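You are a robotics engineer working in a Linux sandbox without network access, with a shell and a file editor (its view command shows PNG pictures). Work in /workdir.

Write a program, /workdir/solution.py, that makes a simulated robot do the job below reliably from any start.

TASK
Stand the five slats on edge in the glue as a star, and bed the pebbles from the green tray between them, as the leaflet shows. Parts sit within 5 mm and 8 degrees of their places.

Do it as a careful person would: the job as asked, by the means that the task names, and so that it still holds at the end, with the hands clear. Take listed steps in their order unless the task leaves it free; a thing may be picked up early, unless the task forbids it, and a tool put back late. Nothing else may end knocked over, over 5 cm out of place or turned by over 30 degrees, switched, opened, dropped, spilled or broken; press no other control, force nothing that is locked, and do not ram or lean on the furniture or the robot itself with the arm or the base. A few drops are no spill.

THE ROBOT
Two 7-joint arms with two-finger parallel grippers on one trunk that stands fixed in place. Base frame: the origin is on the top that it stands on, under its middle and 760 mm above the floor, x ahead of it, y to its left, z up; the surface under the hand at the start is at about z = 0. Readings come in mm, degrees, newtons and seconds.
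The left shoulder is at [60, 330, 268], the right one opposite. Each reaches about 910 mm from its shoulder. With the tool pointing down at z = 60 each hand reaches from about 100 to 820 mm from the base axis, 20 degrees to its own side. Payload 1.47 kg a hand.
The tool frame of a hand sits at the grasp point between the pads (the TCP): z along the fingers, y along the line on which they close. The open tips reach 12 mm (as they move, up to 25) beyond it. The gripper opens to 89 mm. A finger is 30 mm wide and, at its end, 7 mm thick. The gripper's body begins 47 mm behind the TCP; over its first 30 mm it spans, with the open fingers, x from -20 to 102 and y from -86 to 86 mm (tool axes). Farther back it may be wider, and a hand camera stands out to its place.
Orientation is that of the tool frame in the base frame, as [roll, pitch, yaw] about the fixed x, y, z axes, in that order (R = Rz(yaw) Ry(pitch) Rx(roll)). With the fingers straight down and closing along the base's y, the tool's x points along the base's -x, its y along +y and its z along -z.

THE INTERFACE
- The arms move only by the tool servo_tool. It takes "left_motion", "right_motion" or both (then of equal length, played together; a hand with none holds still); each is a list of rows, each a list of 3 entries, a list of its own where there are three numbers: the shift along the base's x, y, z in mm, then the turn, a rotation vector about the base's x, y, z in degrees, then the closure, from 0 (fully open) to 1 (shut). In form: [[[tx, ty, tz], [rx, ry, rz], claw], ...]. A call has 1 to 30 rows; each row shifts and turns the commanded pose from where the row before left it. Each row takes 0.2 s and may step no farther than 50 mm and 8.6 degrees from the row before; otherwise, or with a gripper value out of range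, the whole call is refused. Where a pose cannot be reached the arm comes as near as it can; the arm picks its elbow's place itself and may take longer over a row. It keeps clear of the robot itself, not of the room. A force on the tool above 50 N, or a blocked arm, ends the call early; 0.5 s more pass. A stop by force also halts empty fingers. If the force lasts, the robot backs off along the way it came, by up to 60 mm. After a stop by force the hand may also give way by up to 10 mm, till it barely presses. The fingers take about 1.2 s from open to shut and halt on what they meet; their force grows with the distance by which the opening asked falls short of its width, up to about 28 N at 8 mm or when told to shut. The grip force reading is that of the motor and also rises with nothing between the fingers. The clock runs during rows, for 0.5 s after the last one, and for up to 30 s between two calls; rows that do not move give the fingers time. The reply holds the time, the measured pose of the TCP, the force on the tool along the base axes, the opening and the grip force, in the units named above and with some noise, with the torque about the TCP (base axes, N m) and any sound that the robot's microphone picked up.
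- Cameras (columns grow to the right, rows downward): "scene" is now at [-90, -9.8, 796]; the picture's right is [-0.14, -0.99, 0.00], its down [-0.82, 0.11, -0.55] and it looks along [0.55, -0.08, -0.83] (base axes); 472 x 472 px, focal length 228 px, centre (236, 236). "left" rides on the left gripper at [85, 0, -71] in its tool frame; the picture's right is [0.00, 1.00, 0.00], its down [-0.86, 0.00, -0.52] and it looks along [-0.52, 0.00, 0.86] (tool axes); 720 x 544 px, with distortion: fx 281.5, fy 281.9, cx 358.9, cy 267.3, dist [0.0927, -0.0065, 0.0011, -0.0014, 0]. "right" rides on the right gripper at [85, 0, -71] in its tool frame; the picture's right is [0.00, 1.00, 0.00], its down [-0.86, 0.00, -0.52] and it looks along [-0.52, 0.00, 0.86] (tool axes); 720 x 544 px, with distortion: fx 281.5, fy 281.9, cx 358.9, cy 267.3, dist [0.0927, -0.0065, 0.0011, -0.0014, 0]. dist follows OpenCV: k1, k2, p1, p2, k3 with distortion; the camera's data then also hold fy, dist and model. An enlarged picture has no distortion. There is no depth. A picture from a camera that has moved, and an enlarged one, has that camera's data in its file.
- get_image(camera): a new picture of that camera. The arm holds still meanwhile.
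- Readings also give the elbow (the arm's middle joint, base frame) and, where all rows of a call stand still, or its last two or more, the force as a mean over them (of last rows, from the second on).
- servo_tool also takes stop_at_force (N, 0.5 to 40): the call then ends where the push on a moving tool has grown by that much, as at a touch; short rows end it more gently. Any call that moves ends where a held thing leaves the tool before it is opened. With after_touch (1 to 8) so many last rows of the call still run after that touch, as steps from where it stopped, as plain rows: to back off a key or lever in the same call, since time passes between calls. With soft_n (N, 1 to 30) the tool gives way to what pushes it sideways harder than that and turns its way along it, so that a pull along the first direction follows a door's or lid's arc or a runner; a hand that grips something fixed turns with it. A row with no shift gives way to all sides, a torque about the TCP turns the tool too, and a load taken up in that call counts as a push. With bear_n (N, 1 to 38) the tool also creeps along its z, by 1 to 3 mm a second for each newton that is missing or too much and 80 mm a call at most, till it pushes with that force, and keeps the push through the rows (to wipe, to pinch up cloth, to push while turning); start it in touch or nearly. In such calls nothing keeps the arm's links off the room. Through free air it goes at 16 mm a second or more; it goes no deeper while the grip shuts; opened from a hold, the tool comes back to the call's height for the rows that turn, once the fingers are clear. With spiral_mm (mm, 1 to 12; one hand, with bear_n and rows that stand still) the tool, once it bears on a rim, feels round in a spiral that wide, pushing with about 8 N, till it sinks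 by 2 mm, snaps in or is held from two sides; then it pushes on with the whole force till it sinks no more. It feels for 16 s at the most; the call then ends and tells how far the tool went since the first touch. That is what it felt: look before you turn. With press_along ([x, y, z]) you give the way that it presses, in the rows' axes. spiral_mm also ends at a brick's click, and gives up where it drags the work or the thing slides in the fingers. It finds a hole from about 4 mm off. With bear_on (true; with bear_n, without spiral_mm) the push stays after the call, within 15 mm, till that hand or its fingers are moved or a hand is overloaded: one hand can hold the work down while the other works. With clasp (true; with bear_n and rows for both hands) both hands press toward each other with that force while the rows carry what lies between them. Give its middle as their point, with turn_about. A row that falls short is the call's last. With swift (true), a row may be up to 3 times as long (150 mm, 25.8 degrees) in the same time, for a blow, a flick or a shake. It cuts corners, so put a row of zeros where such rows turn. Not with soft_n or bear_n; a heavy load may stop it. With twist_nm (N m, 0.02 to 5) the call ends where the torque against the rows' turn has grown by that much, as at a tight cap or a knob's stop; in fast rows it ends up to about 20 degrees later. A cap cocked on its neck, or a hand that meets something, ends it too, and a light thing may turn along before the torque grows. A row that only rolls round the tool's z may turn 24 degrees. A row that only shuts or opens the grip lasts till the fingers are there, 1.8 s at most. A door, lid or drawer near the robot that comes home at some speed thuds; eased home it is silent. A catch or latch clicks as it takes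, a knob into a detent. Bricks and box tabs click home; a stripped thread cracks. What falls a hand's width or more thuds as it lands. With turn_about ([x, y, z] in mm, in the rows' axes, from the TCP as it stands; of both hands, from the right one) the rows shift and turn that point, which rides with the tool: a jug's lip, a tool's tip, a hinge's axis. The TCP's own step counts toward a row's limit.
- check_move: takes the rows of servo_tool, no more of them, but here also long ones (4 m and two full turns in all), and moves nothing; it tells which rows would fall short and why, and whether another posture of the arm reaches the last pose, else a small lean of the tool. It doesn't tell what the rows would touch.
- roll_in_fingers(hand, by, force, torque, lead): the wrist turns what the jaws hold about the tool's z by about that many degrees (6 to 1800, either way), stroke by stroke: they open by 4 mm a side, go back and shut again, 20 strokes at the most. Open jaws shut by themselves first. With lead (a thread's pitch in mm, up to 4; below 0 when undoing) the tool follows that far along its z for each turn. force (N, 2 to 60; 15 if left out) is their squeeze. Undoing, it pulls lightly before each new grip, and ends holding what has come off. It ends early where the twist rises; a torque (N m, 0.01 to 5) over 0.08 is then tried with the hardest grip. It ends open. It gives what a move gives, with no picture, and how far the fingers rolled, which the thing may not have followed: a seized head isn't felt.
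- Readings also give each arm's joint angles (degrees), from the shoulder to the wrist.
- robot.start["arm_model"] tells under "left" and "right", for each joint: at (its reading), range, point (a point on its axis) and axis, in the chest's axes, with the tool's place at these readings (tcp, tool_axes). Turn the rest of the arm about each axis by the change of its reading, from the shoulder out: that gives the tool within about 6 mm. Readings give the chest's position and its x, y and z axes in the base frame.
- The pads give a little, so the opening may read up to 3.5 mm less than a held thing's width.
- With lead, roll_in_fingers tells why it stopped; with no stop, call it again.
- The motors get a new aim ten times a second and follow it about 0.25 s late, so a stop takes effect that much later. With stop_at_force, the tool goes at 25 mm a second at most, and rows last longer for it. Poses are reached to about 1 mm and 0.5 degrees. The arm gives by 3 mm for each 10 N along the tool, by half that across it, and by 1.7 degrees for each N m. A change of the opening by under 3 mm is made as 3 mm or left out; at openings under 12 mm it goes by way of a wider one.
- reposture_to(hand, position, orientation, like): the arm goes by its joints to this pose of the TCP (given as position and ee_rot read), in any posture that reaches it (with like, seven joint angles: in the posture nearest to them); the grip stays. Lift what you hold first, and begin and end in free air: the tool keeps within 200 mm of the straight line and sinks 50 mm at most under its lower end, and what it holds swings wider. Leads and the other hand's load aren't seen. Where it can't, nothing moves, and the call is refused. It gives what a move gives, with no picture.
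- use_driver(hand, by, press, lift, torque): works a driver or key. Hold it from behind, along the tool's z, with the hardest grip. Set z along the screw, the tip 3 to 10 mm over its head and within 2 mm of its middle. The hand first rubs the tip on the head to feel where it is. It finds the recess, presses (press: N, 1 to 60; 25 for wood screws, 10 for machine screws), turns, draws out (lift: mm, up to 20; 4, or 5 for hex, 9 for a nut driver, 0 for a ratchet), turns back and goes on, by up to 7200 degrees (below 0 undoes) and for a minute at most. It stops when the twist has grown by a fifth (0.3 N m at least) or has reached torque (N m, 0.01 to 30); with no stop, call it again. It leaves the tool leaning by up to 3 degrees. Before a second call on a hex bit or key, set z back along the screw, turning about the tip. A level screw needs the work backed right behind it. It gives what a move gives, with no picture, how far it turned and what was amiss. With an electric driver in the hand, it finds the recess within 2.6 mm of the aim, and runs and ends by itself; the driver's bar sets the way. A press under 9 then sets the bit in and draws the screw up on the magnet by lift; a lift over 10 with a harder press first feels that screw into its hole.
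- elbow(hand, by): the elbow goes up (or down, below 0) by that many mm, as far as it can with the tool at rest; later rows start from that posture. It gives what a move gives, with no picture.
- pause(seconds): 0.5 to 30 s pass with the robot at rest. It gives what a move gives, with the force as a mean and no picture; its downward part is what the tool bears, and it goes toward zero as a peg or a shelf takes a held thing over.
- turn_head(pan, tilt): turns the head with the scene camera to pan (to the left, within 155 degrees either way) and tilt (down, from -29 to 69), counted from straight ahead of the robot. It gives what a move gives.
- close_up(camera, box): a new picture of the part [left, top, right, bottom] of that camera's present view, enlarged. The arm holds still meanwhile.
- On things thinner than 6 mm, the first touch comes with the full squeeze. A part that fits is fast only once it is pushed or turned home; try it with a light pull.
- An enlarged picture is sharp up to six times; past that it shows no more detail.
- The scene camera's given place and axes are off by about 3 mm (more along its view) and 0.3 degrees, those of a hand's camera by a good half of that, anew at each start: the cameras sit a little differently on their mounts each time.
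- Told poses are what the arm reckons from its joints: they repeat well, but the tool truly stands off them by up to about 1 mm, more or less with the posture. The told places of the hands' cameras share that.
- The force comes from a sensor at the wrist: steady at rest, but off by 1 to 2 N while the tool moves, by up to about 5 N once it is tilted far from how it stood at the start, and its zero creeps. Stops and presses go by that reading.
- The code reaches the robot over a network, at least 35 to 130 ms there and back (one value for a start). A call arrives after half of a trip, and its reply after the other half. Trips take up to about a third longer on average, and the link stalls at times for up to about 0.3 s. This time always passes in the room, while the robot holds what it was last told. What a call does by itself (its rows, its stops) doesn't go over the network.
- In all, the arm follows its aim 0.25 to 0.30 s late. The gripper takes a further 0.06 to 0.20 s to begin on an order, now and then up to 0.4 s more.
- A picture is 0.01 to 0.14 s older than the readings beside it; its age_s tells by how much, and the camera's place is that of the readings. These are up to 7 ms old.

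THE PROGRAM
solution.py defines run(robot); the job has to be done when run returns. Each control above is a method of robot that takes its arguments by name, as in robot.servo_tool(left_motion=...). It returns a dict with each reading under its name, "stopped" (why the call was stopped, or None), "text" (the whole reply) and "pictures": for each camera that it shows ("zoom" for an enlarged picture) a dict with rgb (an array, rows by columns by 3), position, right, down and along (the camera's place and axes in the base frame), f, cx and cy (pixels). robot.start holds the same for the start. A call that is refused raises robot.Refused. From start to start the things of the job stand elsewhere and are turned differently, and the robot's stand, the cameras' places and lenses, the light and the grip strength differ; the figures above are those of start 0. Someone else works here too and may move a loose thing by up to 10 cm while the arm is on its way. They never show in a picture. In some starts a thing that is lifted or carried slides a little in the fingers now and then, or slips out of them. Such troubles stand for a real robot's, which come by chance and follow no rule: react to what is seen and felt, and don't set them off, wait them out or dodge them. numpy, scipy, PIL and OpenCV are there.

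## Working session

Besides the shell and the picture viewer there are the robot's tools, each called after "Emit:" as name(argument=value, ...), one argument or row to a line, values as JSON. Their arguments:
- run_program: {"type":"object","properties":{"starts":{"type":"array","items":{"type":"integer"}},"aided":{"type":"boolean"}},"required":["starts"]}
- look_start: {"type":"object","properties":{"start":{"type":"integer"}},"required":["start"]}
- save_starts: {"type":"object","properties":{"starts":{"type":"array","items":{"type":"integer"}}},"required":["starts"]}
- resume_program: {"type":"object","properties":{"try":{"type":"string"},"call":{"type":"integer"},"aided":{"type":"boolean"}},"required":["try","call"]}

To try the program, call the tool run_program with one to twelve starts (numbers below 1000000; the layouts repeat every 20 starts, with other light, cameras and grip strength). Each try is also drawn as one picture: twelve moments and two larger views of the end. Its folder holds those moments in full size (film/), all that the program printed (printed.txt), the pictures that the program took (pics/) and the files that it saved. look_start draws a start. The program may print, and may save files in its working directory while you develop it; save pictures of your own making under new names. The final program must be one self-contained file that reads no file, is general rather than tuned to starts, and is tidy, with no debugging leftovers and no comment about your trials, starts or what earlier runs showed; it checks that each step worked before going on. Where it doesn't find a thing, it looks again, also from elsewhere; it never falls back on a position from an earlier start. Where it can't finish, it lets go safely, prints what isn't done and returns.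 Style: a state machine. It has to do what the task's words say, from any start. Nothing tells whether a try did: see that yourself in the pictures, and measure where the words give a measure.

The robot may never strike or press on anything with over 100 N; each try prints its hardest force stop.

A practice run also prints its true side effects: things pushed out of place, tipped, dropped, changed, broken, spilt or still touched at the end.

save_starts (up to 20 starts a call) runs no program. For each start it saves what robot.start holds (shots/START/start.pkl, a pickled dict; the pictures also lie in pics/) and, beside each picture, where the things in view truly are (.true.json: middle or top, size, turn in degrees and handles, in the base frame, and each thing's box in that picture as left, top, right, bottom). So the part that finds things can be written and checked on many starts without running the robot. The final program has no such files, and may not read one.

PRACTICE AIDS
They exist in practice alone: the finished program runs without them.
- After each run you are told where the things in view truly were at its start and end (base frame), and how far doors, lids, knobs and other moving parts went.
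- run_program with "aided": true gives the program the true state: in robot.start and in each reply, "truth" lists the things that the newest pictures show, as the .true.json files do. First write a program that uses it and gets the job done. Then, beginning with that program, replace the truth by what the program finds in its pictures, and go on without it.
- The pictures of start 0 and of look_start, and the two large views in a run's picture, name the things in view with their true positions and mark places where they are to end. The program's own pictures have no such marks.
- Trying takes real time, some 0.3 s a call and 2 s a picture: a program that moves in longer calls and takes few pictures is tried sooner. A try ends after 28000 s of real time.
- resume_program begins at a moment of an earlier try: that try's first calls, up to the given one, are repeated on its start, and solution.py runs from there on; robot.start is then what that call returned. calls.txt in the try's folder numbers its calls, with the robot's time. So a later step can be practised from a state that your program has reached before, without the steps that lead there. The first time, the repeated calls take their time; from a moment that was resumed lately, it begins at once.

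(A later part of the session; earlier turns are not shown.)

View /workdir/tmp/a.png

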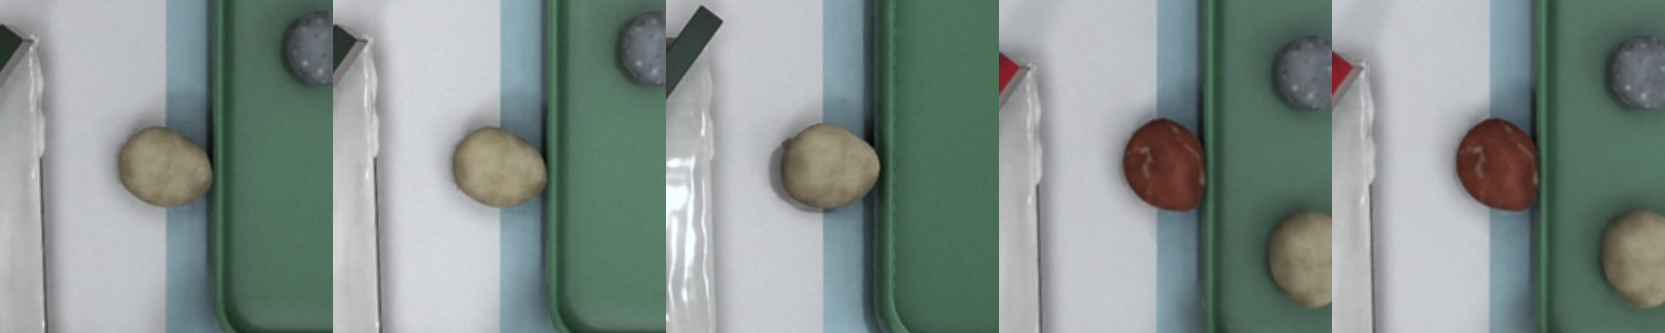

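```bash
cd /workdir && wc -l core.py && sed -n 1,460p core.py
```

```text
1365 core.py
"""Pebble star: stands five slats on edge in the glue and beds fourteen pebbles between them.

The left hand sets the slats, the right hand the pebbles, in the leaflet's order. Lengths are in
mm and angles in degrees. A plane pose is (x, y, yaw); a hand's pose is (x, y, z, yaw, tilt, roll).
"""
from dataclasses import dataclass, replace
from enum import Enum, auto

import cv2
import numpy as np
from scipy import ndimage
from scipy.spatial.transform import Rotation

# ---------------------------------------------------------------- the things

GLUE_Z, RACK_Z, TRAY_Z, TABLE_Z = 8.3, 8.0, 4.0, 0.0
BOARD_EDGES = (95.0, 74.5, 96.7, 75.2)  # the glue's edges from the board's middle: +x, +y, -x, -y
SLAT_LENGTH, SLAT_THICKNESS, SLAT_HEIGHT = 110.0, 8.0, 21.3
TRAY_HALF, TRAY_WALL = np.array([89.0, 131.0]), 5.0

ANGLES, RADIUS_STEP = np.arange(0.0, 360.0, 2.0), 0.05
RADII = np.arange(2.0, 22.0, RADIUS_STEP)
TINT_WEIGHTS = np.float32([1, 2.5, 2.5])
PEBBLE_HEIGHT = {"red": 18.0, "tan": 17.0, "black": 16.0, "grey": 15.0}
PEBBLE_COLOUR = {"red": (0.45, 0.25, 0.21), "tan": (0.70, 0.66, 0.53),
                 "black": (0.19, 0.19, 0.19), "grey": (0.41, 0.44, 0.46)}
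PEBBLE_SHAPE = {  # the outline from above: harmonics of its radius
    "red": (12.96, 0, .95 + .48j, -.67j, .06 + .16j, .15 - .22j, .03 + .05j, .05 - .02j),
    "tan": (13.05, 0, 1.25 + .26j, -.42 + .04j, .03 - .06j, -.01 - .04j, .06 + .10j, -.02 + .03j),
    "black": (11.52, 0, 1.35 - .03j, -.36 + .37j, .20 + .09j, -.03 + .01j, -.01 - .04j, -.03 + .02j),
    "grey": (11.03, 0, .29 - .27j, .24 - .01j, .02 - .02j, -.08 - .01j, -.08 - .03j, -.03 + .05j)}

QUARTERS = ((1, 1), (-1, 1), (1, -1), (-1, -1))
LEAFLET = (  # its steps in order: the kind of part and its poses on the board
    ("slat", [(0.0, 0.0, 90.0)]),
    ("slat", [(50.1 * a, 37.6 * b, 38.0 * a * b) for a, b in QUARTERS]),
    ("red", [(42.6, 0.0, 0.0), (-42.6, 0.0, 0.0)]),
    ("tan", [(75.2 * a, 19.8 * b, -90 - 20.0 * a * b) for a, b in QUARTERS]),
    ("black", [(20.3 * a, 42.6 * b, -90 - 14.5 * a * b) for a, b in QUARTERS]),
    ("grey", [(45.5 * a, 60.8 * b, -90 - 54.5 * a * b) for a, b in QUARTERS]))
SLAT_EASE = np.array([1.8, 1.1])  # the diagonals keep this much farther from the middle
GOOD, ALLOWED = (3.7, 5.0), (4.5, 7.0)  # how far a part may be off its place, and turned
MOST_TRIES, MOST_PICKS, MOST_TROUBLES = 8, 80, 30  # for one place, and for the whole job

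# ---------------------------------------------------------------- the robot

DOWN = np.diag([-1.0, 1.0, -1.0])
MOUNT = np.array([85.0, 0.0, -70.7])  # a hand's camera in the tool frame
MOUNT_AXES = np.array([[0, 1, 0], [-0.8563, 0, -0.5165], [-0.5165, 0, 0.8563]])
TIPS_IN_CAMERA = np.array([0.0, 18.46, 109.3])
FULL_OPENING, TIP_REACH, WRIST_LENGTH = 88.9, 25.3, 247.0
PAD_HALF, PLATE_HALF, PLATE_THICKNESS, BAR_HALF, BAR_THICKNESS = 15.0, 15.5, 7.0, 9.0, 13.3
HAND_CORNERS = np.array([(x, y * s) for x, y in ((-102, 45), (20, 45), (9, 70), (-9, 70)) for s in (1, -1)], float)
BACK_LIMIT = 585.0  # the leaflet and the heater stand behind this x
CARRY_Z = 76.0
HANDOVER = (350.0, 0.0, 100.0)  # where the hands meet
RELEASE_GAP = 1.3
LOOK_YAW = 180.0
TIP_YAW, TIP_TILT = 90.0, 60.0  # how the hand leans to lay a pebble flat


# ---------------------------------------------------------------- geometry

def heading(deg):
    a = np.radians(deg)
    return np.stack([np.cos(a), np.sin(a)], -1)


def turned(points, deg):
    p = np.asarray(points, float)
    c, s = np.cos(np.radians(deg)), np.sin(np.radians(deg))
    return np.stack([c * p[..., 0] - s * p[..., 1], s * p[..., 0] + c * p[..., 1]], -1)


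def wrap(deg, period=360.0):
    return (deg + period / 2) % period - period / 2


def to_world(frame, points):
    return frame[..., :2] + turned(points, frame[..., 2])


def to_frame(frame, points):
    return turned(np.asarray(points) - frame[:2], -frame[2])


def compose(frame, pose):
    return np.append(to_world(frame, pose[:2]), frame[2] + pose[2])


def relative(frame, pose):
    return np.append(to_frame(frame, pose[:2]), pose[2] - frame[2])


def apart(a, b):
    return float(np.hypot(a[0] - b[0], a[1] - b[1]))


def at_height(points, z):
    p = np.asarray(points, float)
    return np.concatenate([p, np.broadcast_to(z, p.shape[:-1])[..., None]], -1)


def grid(centre, half, step, yaw=0.0):
    a, b = (np.arange(-int(h / step), int(h / step) + 1) * step for h in half)
    return np.asarray(centre)[:2] + turned(np.stack(np.meshgrid(a, b, indexing="ij"), -1), yaw)


def box_distance(points, half):
    """Distance to a rectangle round the origin, below zero inside it."""
    d = np.abs(points) - half
    return np.linalg.norm(np.maximum(d, 0), axis=-1) + np.minimum(d.max(-1), 0)


def peak(values):
    """Where the values are highest along the last axis, between samples."""
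    i = np.clip(np.argmax(values, -1), 1, values.shape[-1] - 2)[..., None]
    a, b, c = (np.take_along_axis(values, i + k, -1)[..., 0] for k in (-1, 0, 1))
    return i[..., 0] + np.clip((a - c) / np.minimum(2 * (a - 2 * b + c), -1e-9), -1, 1)


def radii_of(harmonics, angles=ANGLES):
    return np.real(np.exp(1j * np.radians(angles)[..., None] * np.arange(len(harmonics))) @ np.array(harmonics))


OUTLINES = {kind: np.array([radii_of(shape, side * (ANGLES - ANGLES[:, None])) for side in (1, -1)])
            for kind, shape in PEBBLE_SHAPE.items()}  # by the side that is up, the turn and the angle
OVALS = np.array([radii_of(((long + short) / 2, 0, (long - short) / 2), ANGLES - ANGLES[:90, None])
                  for long in (11.0, 12.5, 14.0) for short in (8.0, 9.5, 11.0)])


@dataclass(eq=False)
class Part:
    kind: str
    pose: np.ndarray
    floor: float  # the height of what it rests on
    upright: bool = True  # a slat on edge, a pebble with its top side up
    exact: bool = False  # its turn has been measured
    fit: float = 1.0  # how well its outline showed in the picture, from 0 to 1
    traced: np.ndarray = None  # the radii of a pebble that does not lie flat; its yaw is along its length

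    @property
    def half(self):
        return np.array([SLAT_LENGTH, SLAT_THICKNESS if self.upright else SLAT_HEIGHT]) / 2

    @property
    def height(self):
        if self.kind == "slat":
            return SLAT_HEIGHT if self.upright else SLAT_THICKNESS
        return PEBBLE_HEIGHT[self.kind] * (1.0 if self.traced is None else 1.45)

    @property
    def radii(self):
        """A pebble's outline at ANGLES, in its own frame."""
        return OUTLINES[self.kind][0 if self.upright else 1, 0] if self.traced is None else self.traced

    def distance(self, points):
        p = to_frame(self.pose, points)
        if self.kind == "slat":
            return box_distance(p, self.half)
        angle = np.degrees(np.arctan2(p[..., 1], p[..., 0]))
        return np.linalg.norm(p, axis=-1) - self.radii[np.rint(angle / 2).astype(int) % len(ANGLES)]

    def outline(self):
        if self.kind == "slat":
            return to_world(self.pose, np.linspace(np.array([-1, 1]) * self.half, self.half, 23)[:, None]
                            * [(1, 1), (1, -1)]).reshape(-1, 2)
        return to_world(self.pose, heading(ANGLES[::5]) * self.radii[::5, None])

    def gap(self, other):
        """The distance between two parts, below zero where they overlap."""
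        return min(self.distance(other.outline()).min(), self.distance(other.pose[:2]))

    def error(self, pose):
        """How far it is from this pose, and how far turned."""
        return apart(self.pose, pose), abs(wrap(self.pose[2] - pose[2], 180 if self.kind == "slat" else 360))


@dataclass(eq=False)
class Place:
    step: int
    kind: str
    pose: np.ndarray  # on the board
    part: Part = None  # what lies there now
    tries: int = 0
    done: bool = False

    def judge(self, board, parts):
        """Finds its part among these. One that has passed before is left alone within wider limits."""
        pose = compose(board, self.pose)
        near = [part for part in parts if part.kind == self.kind and apart(part.pose, pose) < 15]
        self.part = part = min(near, key=lambda part: apart(part.pose, pose), default=None)
        limits = ALLOWED if self.done or self.tries >= 3 else GOOD
        self.done = (part is not None and part.exact and (part.upright or self.kind != "slat")
                     and all(np.less_equal(part.error(pose), limits)))


# ---------------------------------------------------------------- seeing

class View:
    """A picture, in units of the glue's white, and the camera that took it."""

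    def __init__(self, picture, position, white):
        self.image = picture["rgb"].astype(np.float32) / np.float32(white)
        self.position = np.array(position, float)
        self.axes = np.array([picture[k] for k in ("right", "down", "along")], float)
        self.focal = np.array([picture["f"], picture.get("fy", picture["f"])], float)
        self.centre = np.array([picture["cx"], picture["cy"]], float)
        self.dist = picture.get("dist")

    def slopes(self, points):
        q = (np.asarray(points, float) - self.position) @ self.axes.T
        return q[..., :2] / np.maximum(q[..., 2:], 1.0)

    def pixels(self, points):
        x, y = np.moveaxis(self.slopes(points), -1, 0)
        if self.dist is not None:
            k1, k2, p1, p2, k3 = self.dist
            r = np.minimum(x * x + y * y, 4.0)
            g = 1 + k1 * r + k2 * r ** 2 + k3 * r ** 3
            x, y = (x * g + 2 * p1 * x * y + p2 * (r + 2 * x * x),
                    y * g + p1 * (r + 2 * y * y) + 2 * p2 * x * y)
        return np.stack([x, y], -1) * self.focal + self.centre

    def at(self, pixels):
        uv = pixels.reshape(-1, pixels.shape[-2], 2).astype(np.float32)
        found = cv2.remap(self.image, uv, None, cv2.INTER_LINEAR, borderMode=cv2.BORDER_REPLICATE)
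        return found.reshape(pixels.shape[:-1] + (3,))

    def colours(self, points):
        return self.at(self.pixels(points))

    def sees(self, points):
        """Which points lie in the picture, and not where the fingers may hide them."""
        uv, (x, y) = self.pixels(points), np.moveaxis(self.slopes(points), -1, 0)
        inside = ((uv >= 0) & (uv <= np.array(self.image.shape[1::-1]) - 1)).all(-1)
        return inside & (y < np.clip(0.6 * np.abs(x) - 0.25, 0.12, 0.7))


def tints(colours):
    """Brightness and two tints; a shadow changes the first and hardly the others."""
    r, g, b = np.moveaxis(np.asarray(colours, np.float32), -1, 0)
    level = (r + g + b) / 3 + 0.06
    return np.stack([np.log(level), (r - b) / level, (g - (r + b) / 2) / level], -1)


def brightness(colours):
    return np.log(colours.mean(-1) + 0.06)


def brown(colours):
    """1 on the rack's brown, 0 on other colours."""
    r, g, b = np.moveaxis(colours, -1, 0)
    return np.clip(np.minimum(0.6 * (r - g), g - b) / ((r + g + b) / 3 + 0.04) / 0.12 - 0.17, 0, 1)


def paint(colours):
    """1 on the slats' paint, 0 on the rack and on light things."""
    return (1 - brown(colours)) * np.clip((0.45 - np.minimum(colours[..., 1], colours[..., 2] + 0.1)) / 0.15, 0, 1)


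def glue_edge(inner, outer):
    """How much two neighbouring colours look like the glue's edge, from 0 to 1."""
    return np.tanh(np.maximum(brightness(inner) - brightness(outer), 0) / 0.15)


def slat_edge(inner, outer):
    """The same for a slat's edge: paint within, a lighter or brown ground without, or any sharp change."""
    darker = (np.sqrt(np.abs(outer.min(-1))) - np.sqrt(np.abs(inner.min(-1)))) / 0.25
    browner = np.minimum(paint(inner), brown(outer))
    change = np.linalg.norm((tints(inner) - tints(outer)) * TINT_WEIGHTS, axis=-1) / 0.5
    return 0.6 * np.tanh(np.maximum(darker, 1.5 * browner).clip(0)) + 0.4 * np.tanh(change)


def likeness(colours, kind):
    """1 where the colour is that of such a pebble, 0 where it is far from it."""
    spread = (0.45, 0.3, 0.14) if kind == "red" else (0.45, 0.12, 0.09)
    return np.exp(-(((tints(colours) - tints(PEBBLE_COLOUR[kind])) / spread) ** 2).sum(-1) ** 2)


def fingertips(view):
    """The middle between the open fingertips, in the camera's axes."""
    offsets = np.linspace(-0.07, 0.07, 281)

    def edge(x, y, way):
        points = np.stack([x, y], -1)[:, None] + offsets[:, None] * np.array(way)
        shade = view.at(points * view.focal + view.centre).mean((0, 2))
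        return np.interp(peak(ndimage.gaussian_filter1d(shade, 3, order=1)), np.arange(len(offsets)), offsets)

    tips = []
    for side in (-1, 1):
        x, y = side * 0.425, 0.168
        down = np.linspace(0.025, 0.08, 24)
        for _ in range(3):
            x -= side * edge(x - side * 0.3 * down, y + down, (-side, 0))
            y -= edge(x + side * np.linspace(0.028, 0.05, 12), np.full(12, y), (0, -1))
        tips.append((x, y))
    tips = np.array(tips)
    return np.append(tips.mean(0), 1.0) * 92.0 / (tips[1, 0] - tips[0, 0])


def box_edges(reaches, top, bottom, camera, counts):
    """Rows (x, y, normal x, normal y, inner z, outer z) round a box as this camera sees it."""
    rows = []
    for k, reach in enumerate(reaches):
        normal, along = heading(90.0 * k), heading(90.0 * k + 90)
        spread = np.linspace(-1, 1, counts[k % 2]) * (0.9 * reaches[(k + 1) % 4] - 1)
        outer = bottom if camera @ normal > reach else top
        rows += [(*(reach * normal + t * along), *normal, top, outer) for t in spread]
    return np.array(rows)


def board_edges():
    return box_edges(BOARD_EDGES, GLUE_Z, GLUE_Z, np.zeros(2), (30, 36))


def slat_edges(slat, view):
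    return box_edges(np.tile(slat.half, 2), slat.floor + slat.height, slat.floor,
                     to_frame(slat.pose, view.position[:2]), (7, 20))


def edge_fits(view, edges, measure, pose, offsets, width):
    """How well each edge point would fit, were it moved out by these offsets."""
    return measure(*(view.colours(at_height(to_world(
        pose, edges[:, None, :2] + (offsets + side * width)[:, None] * edges[:, None, 2:4]), z[:, None]))
        for side, z in ((-1, edges[:, 4]), (1, edges[:, 5]))))


def fit_edges(view, edges, measure, pose, reach, turn):
    """The pose near this one at which the edges fit best, and how well each point does."""
    cube = np.stack(np.meshgrid(*[np.linspace(-1, 1, 15)] * 3, indexing="ij"), -1).reshape(-1, 3)
    levers = np.vstack([edges[:, 2:4].T, np.radians(edges[:, 0] * edges[:, 3] - edges[:, 1] * edges[:, 2])])
    for span in (reach, reach, 0.8):
        moves = cube * (span, span, turn * span / reach)
        steps = np.rint(moves @ levers / 0.1).astype(int)
        offsets = np.arange(steps.min(), steps.max() + 1) * 0.1
        table = edge_fits(view, edges, measure, pose, offsets, max(0.5, span / 6))
        fits = table[np.arange(len(edges)), steps - steps.min()].mean(-1)
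        pose = compose(pose, moves[fits >= fits.max() - 0.003].mean(0))
    return pose, edge_fits(view, edges, measure, pose, np.zeros(1), 1.0)[:, 0]


def side_fits(edges, fits):
    return np.array([fits[edges[:, 2:4] @ heading(90.0 * k) > 0.5].mean() for k in range(4)])


def fit_board(view, pose):
    """The board's pose near this one, or None."""
    edges = board_edges()
    pose, fits = fit_edges(view, edges, glue_edge, pose, 6.0, 3.0)
    sides = side_fits(edges, fits)
    return pose if min(sides) > 0.18 and np.mean(sides) > 0.45 else None


def find_board(view, centre, half):
    """The board's rough pose in this region, or None: a white patch with a thin dark line round it."""
    best, step = (0.4, None), 2.0
    reach = np.hypot(*half) + 125
    for yaw in np.arange(-60.0, 61.0, 2.0):
        points = grid(centre, (reach, reach), step, yaw)
        shade = brightness(view.colours(at_height(points, GLUE_Z)))
        sides = []
        for axis, (across, along) in enumerate(((97, 75), (76, 95))):
            dip = np.minimum(*(np.roll(shade, k, axis) for k in (-3, 3))) - shade
            dip = np.tanh(ndimage.maximum_filter1d(dip, 3, axis).clip(0) / 0.06) * (shade > -0.8)
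            dip = ndimage.uniform_filter1d(dip, int(2 * along / step) - 4, 1 - axis)
            sides += [np.roll(dip, side * round(across / step), axis) for side in (1, -1)]
        white = ndimage.uniform_filter(1.0 * (shade > -0.5), (int(180 / step), int(140 / step)))
        fits = (np.min(sides, 0) + np.mean(sides, 0)) * (white > 0.25) * (box_distance(points - centre, half) < 0)
        if fits.max() > best[0]:
            best = fits.max(), np.append(points.reshape(-1, 2)[fits.argmax()], yaw)
    return best[1]


def register(view, board, slats):
    """The board's pose as this close view has it, by its edges and its slats, or None."""
    edges = [board_edges()]
    for slat in slats:
        own, pose = slat_edges(slat, view), relative(board, slat.pose)
        edges.append(np.column_stack([to_world(pose, own[:, :2]), -turned(own[:, 2:4], pose[2]), own[:, 5], own[:, 4]]))
    edges = np.vstack(edges)
    edges = edges[view.sees(at_height(to_world(board, edges[:, :2]), edges[:, 4]))]
    if len(edges) < 20:
        return board
    pose, fits = fit_edges(view, edges, glue_edge, board, 3.0, 0.6)
    return pose if fits.mean() > 0.25 and apart(pose, board) < 4 else None


def distinct(parts):
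    """The parts without those that overlap one that fits better."""
    kept = []
    for part in sorted(parts, key=lambda part: -part.fit):
        if all(part.gap(other) > -3 or part.kind == other.kind == "slat" and part.error(other.pose)[1] > 25
               for other in kept):
            kept.append(part)
    return kept


def fit_slat(view, slat, reach):
    """The slat, moved to where its edges fit best."""
    edges = slat_edges(slat, view)
    pose, fits = fit_edges(view, edges, slat_edge, slat.pose, reach, reach * 0.7)
    sides = side_fits(edges, fits)
    return replace(slat, pose=pose, exact=True, fit=min(sides.mean(), sides.min() + 0.4))


def find_slats(view, centre, half, floor_at, expected=(), least=0.62):
    """The slats in this region, on edge or flat."""
    slats = [seen for slat in expected if (seen := fit_slat(view, slat, 4.0)).fit > 0.5]
    points = grid(centre, np.add(half, 60), 2.0)
    lifted = at_height(points, GLUE_Z + SLAT_HEIGHT - 4)
    painted = (paint(view.colours(lifted)) * view.sees(lifted)).astype(np.float32)
    for slat in slats:
        painted[slat.distance(points) < 3] = 0
    cell = grid((0, 0), (60, 60), 2.0)
    yaws = np.arange(0.0, 180.0, 3.0)
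    fits = []
    for yaw in yaws:
        u, v = np.abs(np.moveaxis(turned(cell, -yaw), -1, 0))
        middle, flanks = ((u < 52) & (np.abs(v - shift) < 3.5) for shift in (0, 17))
        fits.append(cv2.filter2D(painted, -1, middle / middle.sum() - flanks / flanks.sum()))
    fits = np.array(fits) * (box_distance(points - centre[:2], half) < 0)
    best, turn = fits.max(0), yaws[fits.argmax(0)]
    for _ in range(12):
        i = np.unravel_index(best.argmax(), best.shape)
        if best[i] < 0.3:
            break
        pose = np.append(points[i], turn[i])
        floor = floor_at(view, pose)
        slat = max((fit_slat(view, Part("slat", compose(pose, (along, 0, 0)), floor, upright), 8.0)
                    for along in (-14, 0, 14) for upright in (True, False)), key=lambda slat: slat.fit)
        if slat.fit > least:
            slats.append(slat)
            best[slat.distance(points) < 5] = 0
        best[Part("slat", pose, floor).distance(points) < 5] = 0
    return distinct(slats)


def find_tray(view, centre, half):
    """The pose of the green tray, or None."""
    points = grid(centre, half, 1.5)
    shades = tints(ndimage.gaussian_filter(view.colours(at_height(points, 12.0)), (1, 1, 0)))
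    labels, count = ndimage.label(ndimage.binary_opening(shades[..., 2] > 0.13, iterations=2))
    if not count:
        return None
    patch = points[labels == 1 + np.argmax(np.bincount(labels.ravel())[1:])]
    middle, size, yaw = cv2.minAreaRect(patch.astype(np.float32))
    if size[0] > size[1]:
        size, yaw = size[::-1], yaw + 90
    return np.append(middle, wrap(yaw, 180)) if np.abs(np.array(size) - 2 * TRAY_HALF).max() < 14 else None


def rim_strength(view, centre, z, blur):
    """How sharply the colour changes outward from a centre, at ANGLES and RADII, and the colours."""
    colours = view.colours(at_height(centre + heading(ANGLES)[:, None] * RADII[:, None], z))
    sigma = max(blur, 0.9 * np.linalg.norm(view.position - (*centre, z)) / view.focal[0]) / RADIUS_STEP
    change = ndimage.gaussian_filter(tints(colours) * TINT_WEIGHTS, (1.5, sigma, 0), (0, 1, 0),
                                     mode=("wrap", "nearest", "nearest"))
    return np.linalg.norm(change, axis=-1) * sigma, colours
```

```bash
cd /workdir && sed -n 460,920p core.py
```

```text
def match_outline(view, outlines, centre, z, stages):
    """Which of the outlines fits best near this point: its index, that of its turn, and its centre."""
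    centre, rays = np.array(centre[:2], float), np.arange(0, len(ANGLES), 3)
    for reach, stride, blur in stages:
        gain = np.tanh(rim_strength(view, centre, z, blur)[0] / 0.1).ravel()
        shifts = grid((0, 0), (reach, reach), reach / 6).reshape(-1, 2)
        starts = rays * len(RADII) + 0.5 + (shifts @ heading(ANGLES[rays]).T - RADII[0]) / RADIUS_STEP
        fits = np.array([[gain.take((starts + outline[rays] / RADIUS_STEP).astype(int), mode="clip").mean(-1)
                          for outline in turns[::stride]] for turns in outlines])
        index, turn, shift = np.unravel_index(fits.argmax(), fits.shape)
        centre = centre + shifts[shift]
    return index, turn * stride, centre


def follow_rim(strength, outline, reach, basis, spread):
    """Bends an outline to the rim near it. Gives the basis' terms, the misses left and the rim's sharpness."""
    found = RADII[0] + RADIUS_STEP * peak(np.where(np.abs(RADII - outline[:, None]) < reach, strength, 0))
    gain = np.tanh(strength[np.arange(len(ANGLES)), np.rint((found - RADII[0]) / RADIUS_STEP).astype(int)] / 0.1)
    weights = gain
    for _ in range(6):
        terms = np.linalg.lstsq(basis * weights[:, None], (found - outline) * weights, rcond=None)[0]
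        misses = found - outline - basis @ terms
        weights = gain / np.hypot(1, misses / spread)
    return terms, np.abs(misses), gain


def has_colour(colours, outline, kind):
    return likeness(np.median(colours[:, (RADII > 4) & (RADII < outline.min() - 1)], (0, 1)), kind) > 0.02


def fit_pebble(view, kind, centre, floor):
    """The flat-lying pebble that fits best near this point. Its turn is true only from straight above."""
    z, rays = floor + PEBBLE_HEIGHT[kind] / 2, heading(ANGLES)
    swell = PEBBLE_HEIGHT[kind] / 2 * rays @ (centre[:2] - view.position[:2]) / (view.position[2] - z)
    outlines = np.hypot(OUTLINES[kind], swell)
    side, turn, centre = match_outline(view, outlines, centre, z, ((4.0, 6, 0.5), (1.2, 3, 0.25), (0.3, 2, 0.12)))
    strength, colours = rim_strength(view, centre, z, 0.1)
    outline = outlines[side, turn]
    slope = (np.roll(outline, 1) - np.roll(outline, -1)) / (2 * ANGLES[1])
    terms, misses, gain = follow_rim(strength, outline, 0.35, np.column_stack([rays, slope, np.ones(len(rays))]), 0.06)
    pose = np.append(centre + terms[:2], wrap(ANGLES[turn] + terms[2]))
    fit = np.percentile(gain, 20) * has_colour(colours, outline, kind)
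    return Part(kind, pose, floor, side == 0, np.median(misses) < 0.055, fit)


def trace_pebble(view, kind, centre, floor):
    """A pebble that lies on its side or leans, by the smooth outline that shows round this point."""
    z = floor + 11.0
    index, turn, centre = match_outline(view, OVALS, centre, z, ((4.0, 8, 0.5), (1.2, 4, 0.35)))
    strength, colours = rim_strength(view, centre, z, 0.1)
    outline = OVALS[index, turn]
    basis = np.column_stack([np.ones(len(ANGLES))] + [heading(k * ANGLES) for k in range(1, 5)])
    for reach in (1.2, 0.7, 0.35):
        terms, _, gain = follow_rim(strength, outline, reach, basis, 0.15)
        outline = np.clip(outline + basis @ terms, 6.0, 17.0)
    turn = (outline + np.roll(outline, len(ANGLES) // 2)).argmax()
    fit = np.percentile(gain, 25) * has_colour(colours, outline, kind)
    return Part(kind, np.append(centre, ANGLES[turn]), floor, fit=fit, traced=np.roll(outline, -turn))


def lies_alone(view, pebble):
    """Whether the ground round a pebble is plain, unlike that in a heap of others."""
    ground = tints(view.colours(at_height(pebble.pose[:2] + 21 * heading(ANGLES), pebble.floor))) * TINT_WEIGHTS
    return np.percentile(np.linalg.norm(ground - np.median(ground, 0), axis=-1), 55) < 0.15


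def find_pebbles(view, centre, half, floor_at, expected=(), slats=(), least=0.62):
    """The pebbles in this region."""
    pebbles = [seen for pebble in expected
               if (seen := fit_pebble(view, pebble.kind, pebble.pose, pebble.floor)).fit > 0.5]
    points = grid(centre, np.add(half, 18), 1.0)
    lifted = at_height(points, 14.0)
    colours = ndimage.gaussian_filter(view.colours(lifted), (1, 1, 0))
    free = np.min([part.distance(points) for part in [*slats, *pebbles]] + [np.full(points.shape[:2], 99.0)], 0)
    usable = view.sees(lifted) & (box_distance(points - centre[:2], half) < 0) & (free > 5)
    radius = np.linalg.norm(grid((0, 0), (18, 18), 1.0), axis=-1)
    for kind, (size, *_) in PEBBLE_SHAPE.items():
        disc, ring = radius < size - 2, np.abs(radius - size - 4) < 1.5
        like = likeness(colours, kind)
        fits = usable * (cv2.filter2D(like, -1, disc / disc.sum()) - cv2.filter2D(like * (free > 4), -1, ring / ring.sum()))
        for _ in range(8):
            point = points.reshape(-1, 2)[fits.argmax()]
            if fits.max() < 0.35:
                break
            pebble = fit_pebble(view, kind, point, floor_at(view, point))
            if pebble.fit <= least:
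                pebble = trace_pebble(view, kind, point, pebble.floor)
            if (pebble.fit > least and all(pebble.gap(slat) > -4 for slat in slats)
                    and (pebble.floor in (GLUE_Z, TRAY_Z) or lies_alone(view, pebble))):
                pebbles.append(pebble)
            fits[np.linalg.norm(points - point, axis=-1) < 14] = 0
    return [replace(pebble, exact=False) for pebble in distinct(pebbles)]


# ---------------------------------------------------------------- planning

@dataclass
class Grasp:
    pose: np.ndarray  # the tool's plane pose in the part's frame
    width: float
    lift: float  # the fingertips above the part's underside
    gap: float  # each finger's room as it comes down, open
    cost: float


@dataclass
class Move:
    cost: float
    grasp: Grasp
    goal: np.ndarray
    floor: float
    place: Place = None  # None where the part is only set aside
    tipped: bool = False  # let go with the hand leaning


class Surroundings:
    """What the fingers have to keep clear of."""

    def __init__(self, parts, board, tray, mishaps):
        self.parts, self.board, self.tray, self.mishaps = parts, board, tray, mishaps
        self.maps = {}

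    def distances(self, points, z):
        """The distance from points at this height to the nearest thing."""
        room = np.full(points.shape[:-1], 50.0)
        middle = points.reshape(-1, 2).mean(0)
        reach = np.linalg.norm(points - middle, axis=-1).max()
        for part in self.parts:
            if part.floor + part.height > z - 1 and part.distance(middle) < reach:
                room = np.minimum(room, part.distance(points))
        if z < GLUE_Z + 0.5:
            room = np.minimum(room, box_distance(to_frame(self.board, points), BOARD_EDGES[2:]))
        if self.tray is not None and z < 13.5:
            wall = box_distance(to_frame(self.tray, points), TRAY_HALF - 12) - 12 + TRAY_WALL / 2
            room = np.minimum(room, np.abs(wall) - TRAY_WALL / 2)
        return room

    def room(self, points, z):
        """The same for many points close together, read from a map."""
        centre = np.round(points.reshape(-1, 2)[::7].mean(0) / 20) * 20
        if (*centre, z) not in self.maps:
            self.maps[(*centre, z)] = self.distances(grid(centre, (80, 80), 0.8), z)
        cells = np.moveaxis((points - centre + 80) / 0.8, -1, 0)
        return ndimage.map_coordinates(self.maps[(*centre, z)], cells, order=1, mode="nearest")

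    def finger_room(self, tools, openings, z):
        """The fingers' least distance from anything, for each tool pose, with the tips at z."""
        room = []
        for half, inner, outer, rise in ((PLATE_HALF, 0.0, PLATE_THICKNESS, 0.0),
                                         (BAR_HALF, PLATE_THICKNESS, BAR_THICKNESS, 7.5)):
            x = np.r_[np.linspace(-half, half, 9), -half, half, -half, half]
            y = np.r_[[outer] * 9, [inner] * 2, [(inner + outer) / 2] * 2] + np.asarray(openings)[..., None] / 2
            y = np.concatenate([y, -y], -1)
            points = np.stack([np.broadcast_to(np.tile(x, 2), y.shape), y], -1)
            room.append(self.room(to_world(tools[..., None, :], points), z + rise).min(-1))
        return np.minimum(*room)

    def hand_fits(self, tools):
        """Whether the hand keeps off the tall things at the back and beside the tray's right edge."""
        corners = to_world(tools[..., None, :], HAND_CORNERS)
        fits = corners[..., 0].max(-1) < BACK_LIMIT
        if self.tray is not None:
            beyond = -TRAY_HALF[1] - to_frame(self.tray, corners)[..., 1]
            fits &= (beyond < np.where(np.abs(HAND_CORNERS[:, 1]) > 60, 0, 35)).all(-1)
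        return fits

    def distrust(self, tools):
        """A cost for tool poses like those at which something went wrong."""
        return sum(2.0 * (np.linalg.norm(tools[:, :2] - tool[:2], axis=-1) < 6) * (np.abs(wrap(tools[:, 2] - tool[2], 180)) < 12)
                   for tool in self.mishaps)


def pebble_grasps(pebble):
    """Ways to pinch a pebble; with the pads' edges, where there is no room beside it."""
    outline = heading(ANGLES) * pebble.radii[:, None]
    tangent = np.roll(outline, -2, 0) - np.roll(outline, 2, 0)
    grasps = []
    for angle in np.arange(0.0, 360.0, 5.0):
        along, across = turned(outline, -angle).T
        slopes = turned(tangent, -angle)
        for offset in (0, 4, 7, 10, 12, 14, 15, 16, 17):
            covered = along > offset - PAD_HALF
            ends = np.where(covered, across, -99).argmax(), np.where(covered, across, 99).argmin()
            width = across[ends[0]] - across[ends[1]]
            skew = abs(np.degrees(np.arctan2(along[ends[0]] - along[ends[1]], width)))
            slope = max(np.degrees(np.arctan2(abs(slopes[k, 1]), abs(slopes[k, 0]))) for k in ends)
            margin = min(along[k] for k in ends) - (offset - PAD_HALF)
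            if slope > 16 or skew > 16:
                continue
            cost = (skew / 9) ** 2 + (slope / 9) ** 2 + (max(0.0, 6 - margin) / 5) ** 2 + offset / 40
            point = turned((offset, (across[ends[0]] + across[ends[1]]) / 2), angle)
            grasps += [Grasp(np.append(point, angle + flip), width, 4.5, gap, cost + extra + flip / 1200)
                       for flip in (0, 180) for gap, extra in ((4.0, 0.0), (1.8, 1.5))]
    return grasps


def slat_grasps(slat):
    """Ways to hold a slat on edge by its faces, or a flat one by its edges with room for a second hand."""
    if slat.upright:
        holds = [(offset, flip, lift, abs(offset) / 12 + shallow) for offset in np.arange(-40.0, 41.0, 8.0)
                 for flip in (0, 180) for lift, shallow in ((10.0, 0.0), (15.0, 2.0))]
    else:
        holds = [(offset * side, 90 + 90 * side, 2.0, abs(offset - 32) / 8)
                 for offset in (24.0, 32.0, 40.0, 48.0) for side in (1, -1)]
    return [Grasp(np.array([offset, 0.0, flip]), 2 * slat.half[1], lift, gap, cost + narrow)
            for offset, flip, lift, cost in holds for gap, narrow in ((6.0, 0.0), (3.0, 1.0))]


def tools_over(pose, grasps):
    poses = np.array([grasp.pose for grasp in grasps])
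    return np.column_stack([to_world(pose, poses[:, :2]), pose[2] + poses[:, 2]])


def rate_grasps(arm, grasps, pose, floor, around, openings, wanted, least):
    """What it costs to have the fingers down at a part in this pose, for each grasp."""
    tools, lifts = tools_over(pose, grasps), np.array([grasp.lift for grasp in grasps])
    room = np.zeros(len(grasps))
    for lift in set(lifts):
        room[lifts == lift] = around.finger_room(tools[lifts == lift], openings[lifts == lift], floor + lift)
    costs = arm.strain(tools) + around.distrust(tools) + np.maximum(wanted - room, 0) ** 2 * 1.4 / wanted
    return np.where(around.hand_fits(tools) & (room > least), costs, np.inf)


def usable_grasps(arm, part, around):
    """The grasps with which the fingers get at the part where it lies, with what that costs."""
    grasps = slat_grasps(part) if part.kind == "slat" else pebble_grasps(part)
    openings = np.array([grasp.width + 2 * grasp.gap for grasp in grasps])
    costs = rate_grasps(arm, grasps, part.pose, part.floor, around, openings, 2.5, -0.3)
    return [replace(grasp, cost=grasp.cost + cost) for grasp, cost in zip(grasps, costs) if cost < np.inf]


def best_move(arm, grasps, goals, floor, around):
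    """The cheapest way to set a part down at one of the goals (x, y, yaw, cost), or None."""
    moves = []
    openings = np.array([grasp.width + 2 * RELEASE_GAP for grasp in grasps])
    for goal in np.array(goals) if grasps else ():
        costs = rate_grasps(arm, grasps, goal[:3], floor, around, openings, 1.5, -1.0)
        costs += goal[3] + np.array([grasp.cost for grasp in grasps])
        moves.append(Move(costs.min(), grasps[costs.argmin()], goal[:3], floor))
    return cheapest(moves)


def cheapest(moves):
    return min((move for move in moves if move and move.cost < np.inf), key=lambda move: move.cost, default=None)


# ---------------------------------------------------------------- moving

class Trouble(Exception):
    """A step did not go as meant."""


def orientation(yaw, tilt=0.0, roll=0.0):
    return Rotation.from_euler("ZYX", [yaw, tilt, roll], degrees=True).as_matrix() @ DOWN


class Arm:
    """One arm. Its pose is the measured one, with the yaw counted on through the wrist's range."""

    def __init__(self, robot, side):
        self.robot, self.side = robot, side
        self.sign = 1 if side == "left" else -1
        self.shoulder = np.array([60.0, 330.0 * self.sign, 268.0])
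        self.take_reading(robot.start)
        self.asked = self.opening
        self.lens = robot.start["pictures"][side]
        self.camera_bias = self.lens["position"] - (self.pose[:3] + self.rotation @ MOUNT)
        self.mount_error = None
        self.first_posture = robot.start[side + "_joint angles"]
        self.stuck = False
        self.white = np.percentile(self.lens["rgb"].reshape(-1, 3), 90, axis=0)

    @property
    def opening(self):
        return self.reading[self.side + "_opening"]

    def bearing(self, points):
        return np.degrees(np.arctan2(points[..., 1] - self.shoulder[1], points[..., 0] - self.shoulder[0]))

    def strain(self, tools):
        """A cost for tool poses that bring the wrist near the end of its range."""
        return np.maximum(1 - np.abs(wrap(tools[..., 2] - self.bearing(tools))) / 25, 0) * 0.6

    def take_reading(self, reading):
        self.reading = reading
        self.rotation = Rotation.from_euler("xyz", reading[self.side + "_ee_rot"], degrees=True).as_matrix()
        yaw, tilt, roll = Rotation.from_matrix(self.rotation @ DOWN).as_euler("ZYX", degrees=True)
        position = np.array(reading[self.side + "_position"], float)
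        wound = self.bearing(position) + 180 + self.sign * reading[self.side + "_joint angles"][6]
        self.pose = np.append(position, (wound + wrap(yaw - wound), tilt, roll))

    def play(self, steps, opening=None, **limits):
        self.asked = self.asked if opening is None else opening
        claw = float(np.clip(1 - self.asked / FULL_OPENING, 0, 1))
        rows = [[list(map(float, shift)), list(map(float, turn)), claw] for shift, turn in steps]
        self.take_reading(self.robot.servo_tool(**{self.side + "_motion": rows}, **limits))

    def follow(self, poses, opening=None, **limits):
        """Plays one row for each pose. Tells whether the arm went all the way untouched."""
        for first in range(0, len(poses), 30):
            steps, position, rotation = [], self.pose[:3], self.rotation
            for pose in poses[first:first + 30]:
                turn = orientation(*pose[3:]) @ rotation.T
                steps.append((pose[:3] - position, Rotation.from_matrix(turn).as_rotvec(degrees=True)))
                position, rotation = pose[:3], turn @ rotation
            self.play(steps, opening, **limits)
            askew = np.degrees(Rotation.from_matrix(self.rotation @ rotation.T).magnitude())
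            if self.reading["stopped"] or np.linalg.norm(self.pose[:3] - position) > 4 or askew > 2.5:
                return False
        return True

    def line(self, start, end, step):
        count = max(1, int(np.ceil(max(np.linalg.norm(end[:3] - start[:3]) / step,
                                       np.linalg.norm(end[3:] - start[3:]) / 8.0))))
        return list(start + (end - start) * np.arange(1, count + 1)[:, None] / count)

    def travel(self, x, y, z, yaw, tilt=0.0, roll=0.0, opening=None, step=35.0):
        """Goes over to a pose at the greater of both heights, keeping off the back."""
        for _ in range(3):
            bearing = self.bearing(np.array([x, y]))
            wound = self.pose[3] + wrap(yaw - self.pose[3]) - bearing
            end = np.array([x, y, z, bearing + (wound if -12 < wound < 372 else wound % 360), tilt, roll])
            start, over = self.pose.copy(), end.copy()
            start[2] = over[2] = max(self.pose[2], z, CARRY_Z)
            level = self.line(start, over, step)
            for pose in level[:-1]:
                pose[0] = min(pose[0], BACK_LIMIT - turned(HAND_CORNERS, pose[3])[:, 0].max())
            poses, last = [], self.pose
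            for pose in [start, *level, end]:
                if np.abs(pose - last).max() > 0.01:
                    poses += self.line(last, pose, step + 10)
                last = pose
            if self.follow(poses + [end], opening):
                return
            if self.reading["stopped"]:
                break
        self.stuck = not self.reading["stopped"]
        raise Trouble(f"the {self.side} arm did not get there: {self.reading['stopped'] or 'out of reach'}")

    def rise(self, z, step=8.0):
        if z > self.pose[2] and not self.follow(self.line(self.pose, np.r_[self.pose[:2], z, self.pose[3:]], step)):
            raise Trouble(f"the {self.side} arm was stopped as it rose: {self.reading['stopped']}")

    def sink(self, tool, z, step, force):
        """Goes straight down to z at this plane pose. Tells whether it touched something on the way."""
        end = np.array([*tool[:2], z, self.pose[3] + wrap(tool[2] - self.pose[3]), 0.0, 0.0])
        start = np.r_[end[:2], self.pose[2], end[3:]]
        return not self.follow(self.line(self.pose, start, step) + self.line(start, end, step), stop_at_force=force)

    def reach(self, distance, step, **limits):
        """Goes along the fingers, or back. Tells whether it went all the way untouched."""
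        end = self.pose + np.r_[self.rotation[:, 2] * distance, 0, 0, 0]
        return self.follow(self.line(self.pose, end, step) + [end], **limits)

    def grip(self, opening, **limits):
        for _ in range(2):
            self.play([np.zeros((2, 3))], opening, **limits)

    def holds(self):
        return self.asked == 0 and self.opening > 3.5

    def keep_elbow_up(self):
        elbow = (self.reading[self.side + "_elbow"] - self.shoulder)[:2]
        if abs(turned(elbow, -self.bearing(self.pose))[1]) > 70 and self.pose[2] > CARRY_Z - 15:
            self.take_reading(self.robot.elbow(hand=self.side, by=300))

    def view(self, picture):
        view = View(picture, picture["position"], self.white)
        view.position -= self.camera_bias + (0 if self.mount_error is None else self.mount_error @ view.axes)
        return view

    def look(self, centre=None, half=None, z=GLUE_Z, yaw=0.0):
        """A picture from where the hand is: the whole of it, or enlarged on a patch."""
        if centre is None:
            return self.view(self.robot.get_image(camera=self.side)["pictures"][self.side])
        aim = View(self.lens, self.pose[:3] + self.rotation @ MOUNT, 1.0)
        aim.axes = MOUNT_AXES @ self.rotation.T
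        pixels = aim.pixels(at_height(grid(centre, half, min(half) / 4, yaw), z)).reshape(-1, 2)
        size = aim.image.shape[1::-1]
        box = np.r_[np.clip(pixels.min(0), 0, size), np.clip(pixels.max(0) + 1, 0, size)]
        return self.view(self.robot.close_up(camera=self.side, box=[int(v) for v in box])["pictures"]["zoom"])

    def hold_camera(self, point, z, tilt=20.0):
        """Brings the camera straight over a point, from a side where the wrist keeps off the shoulder."""
        def position(yaw):
            return np.append(point[:2], z) - orientation(yaw, tilt) @ MOUNT

        def awkwardness(yaw):
            wrist = position(yaw) - WRIST_LENGTH * orientation(yaw, tilt)[:, 2]
            return abs(yaw - LOOK_YAW) + 9 * max(0.0, 245 - np.linalg.norm(wrist - self.shoulder))

        self.keep_elbow_up()
        yaw = min(np.arange(30.0, 331.0, 30.0), key=awkwardness)
        self.travel(*position(yaw), yaw, tilt, opening=None if self.holds() else FULL_OPENING)

    def calibrate(self, board):
        """Finds how the camera sits on the hand, from the fingertips seen against the glue."""
        errors = []
        for shift in (50.0, 35.0, 20.0):
            self.travel(board[0] + shift, board[1], CARRY_Z, LOOK_YAW, opening=FULL_OPENING)
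            zoom = self.robot.close_up(camera=self.side, box=[180, 220, 540, 400])["pictures"]["zoom"]
            errors.append(fingertips(self.view(zoom)) - TIPS_IN_CAMERA)
        error = np.median(errors, 0)
        if np.linalg.norm(error) > 12:
            raise Trouble(f"the {self.side} camera does not show the fingertips where they belong")
        self.mount_error = error

    def unwind(self):
        """Brings an arm whose joints have run to their ends, or flipped, back to an easy posture."""
        self.stuck = False
        self.follow(self.line(self.pose, np.r_[self.pose[:2], max(self.pose[2], 220.0), self.pose[3:]], 30.0))
        self.take_reading(self.robot.reposture_to(hand=self.side, position=[380.0, 270.0 * self.sign, 290.0],
                                                  orientation=[180.0, 0.0, 180.0], like=self.first_posture))

    def park(self):
        spot = np.array([330.0, 450.0 * self.sign, 270.0])
        if np.linalg.norm(self.pose[:3] - spot) > 10:
            self.travel(*spot, LOOK_YAW, opening=FULL_OPENING)


# ---------------------------------------------------------------- the job

class State(Enum):
    PREPARE = auto()
    REVIEW = auto()
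    FIND = auto()
    PLAN = auto()
    PICK = auto()
    STAND_UP = auto()
    CARRY = auto()
    SET_DOWN = auto()
    TIP_OVER = auto()
    RECOVER = auto()
    FINISH = auto()
    END = auto()


class Job:
    def __init__(self, robot):
        self.robot = robot
        self.arms = {side: Arm(robot, side) for side in ("left", "right")}
        self.arm = None  # the arm at work
        self.places = [Place(step, kind, np.array(pose)) for step, (kind, poses) in enumerate(LEAFLET) for pose in poses]
        self.board = self.tray = None
        self.on_board, self.off_board = [], []  # the parts in the latest looks
        self.strays = []  # those on the board that are not in a place
        self.open_places = []  # of the step in hand
        self.leads = []  # (kind, point): where a part was lost or set aside
        self.mishaps = []  # tool poses at which the fingers met something or took no hold
        self.part = self.move = self.held_width = None
        self.doubted = None  # where a part last failed to show between the fingers
        self.balked = False  # the held part has met something where it was to be set aside
        self.prepared = self.inspected = False
        self.picks = self.troubles = 0
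        self.misses = 0  # failed picks in a row

    def run(self):
        state = State.PREPARE
        while state is not State.END:
```

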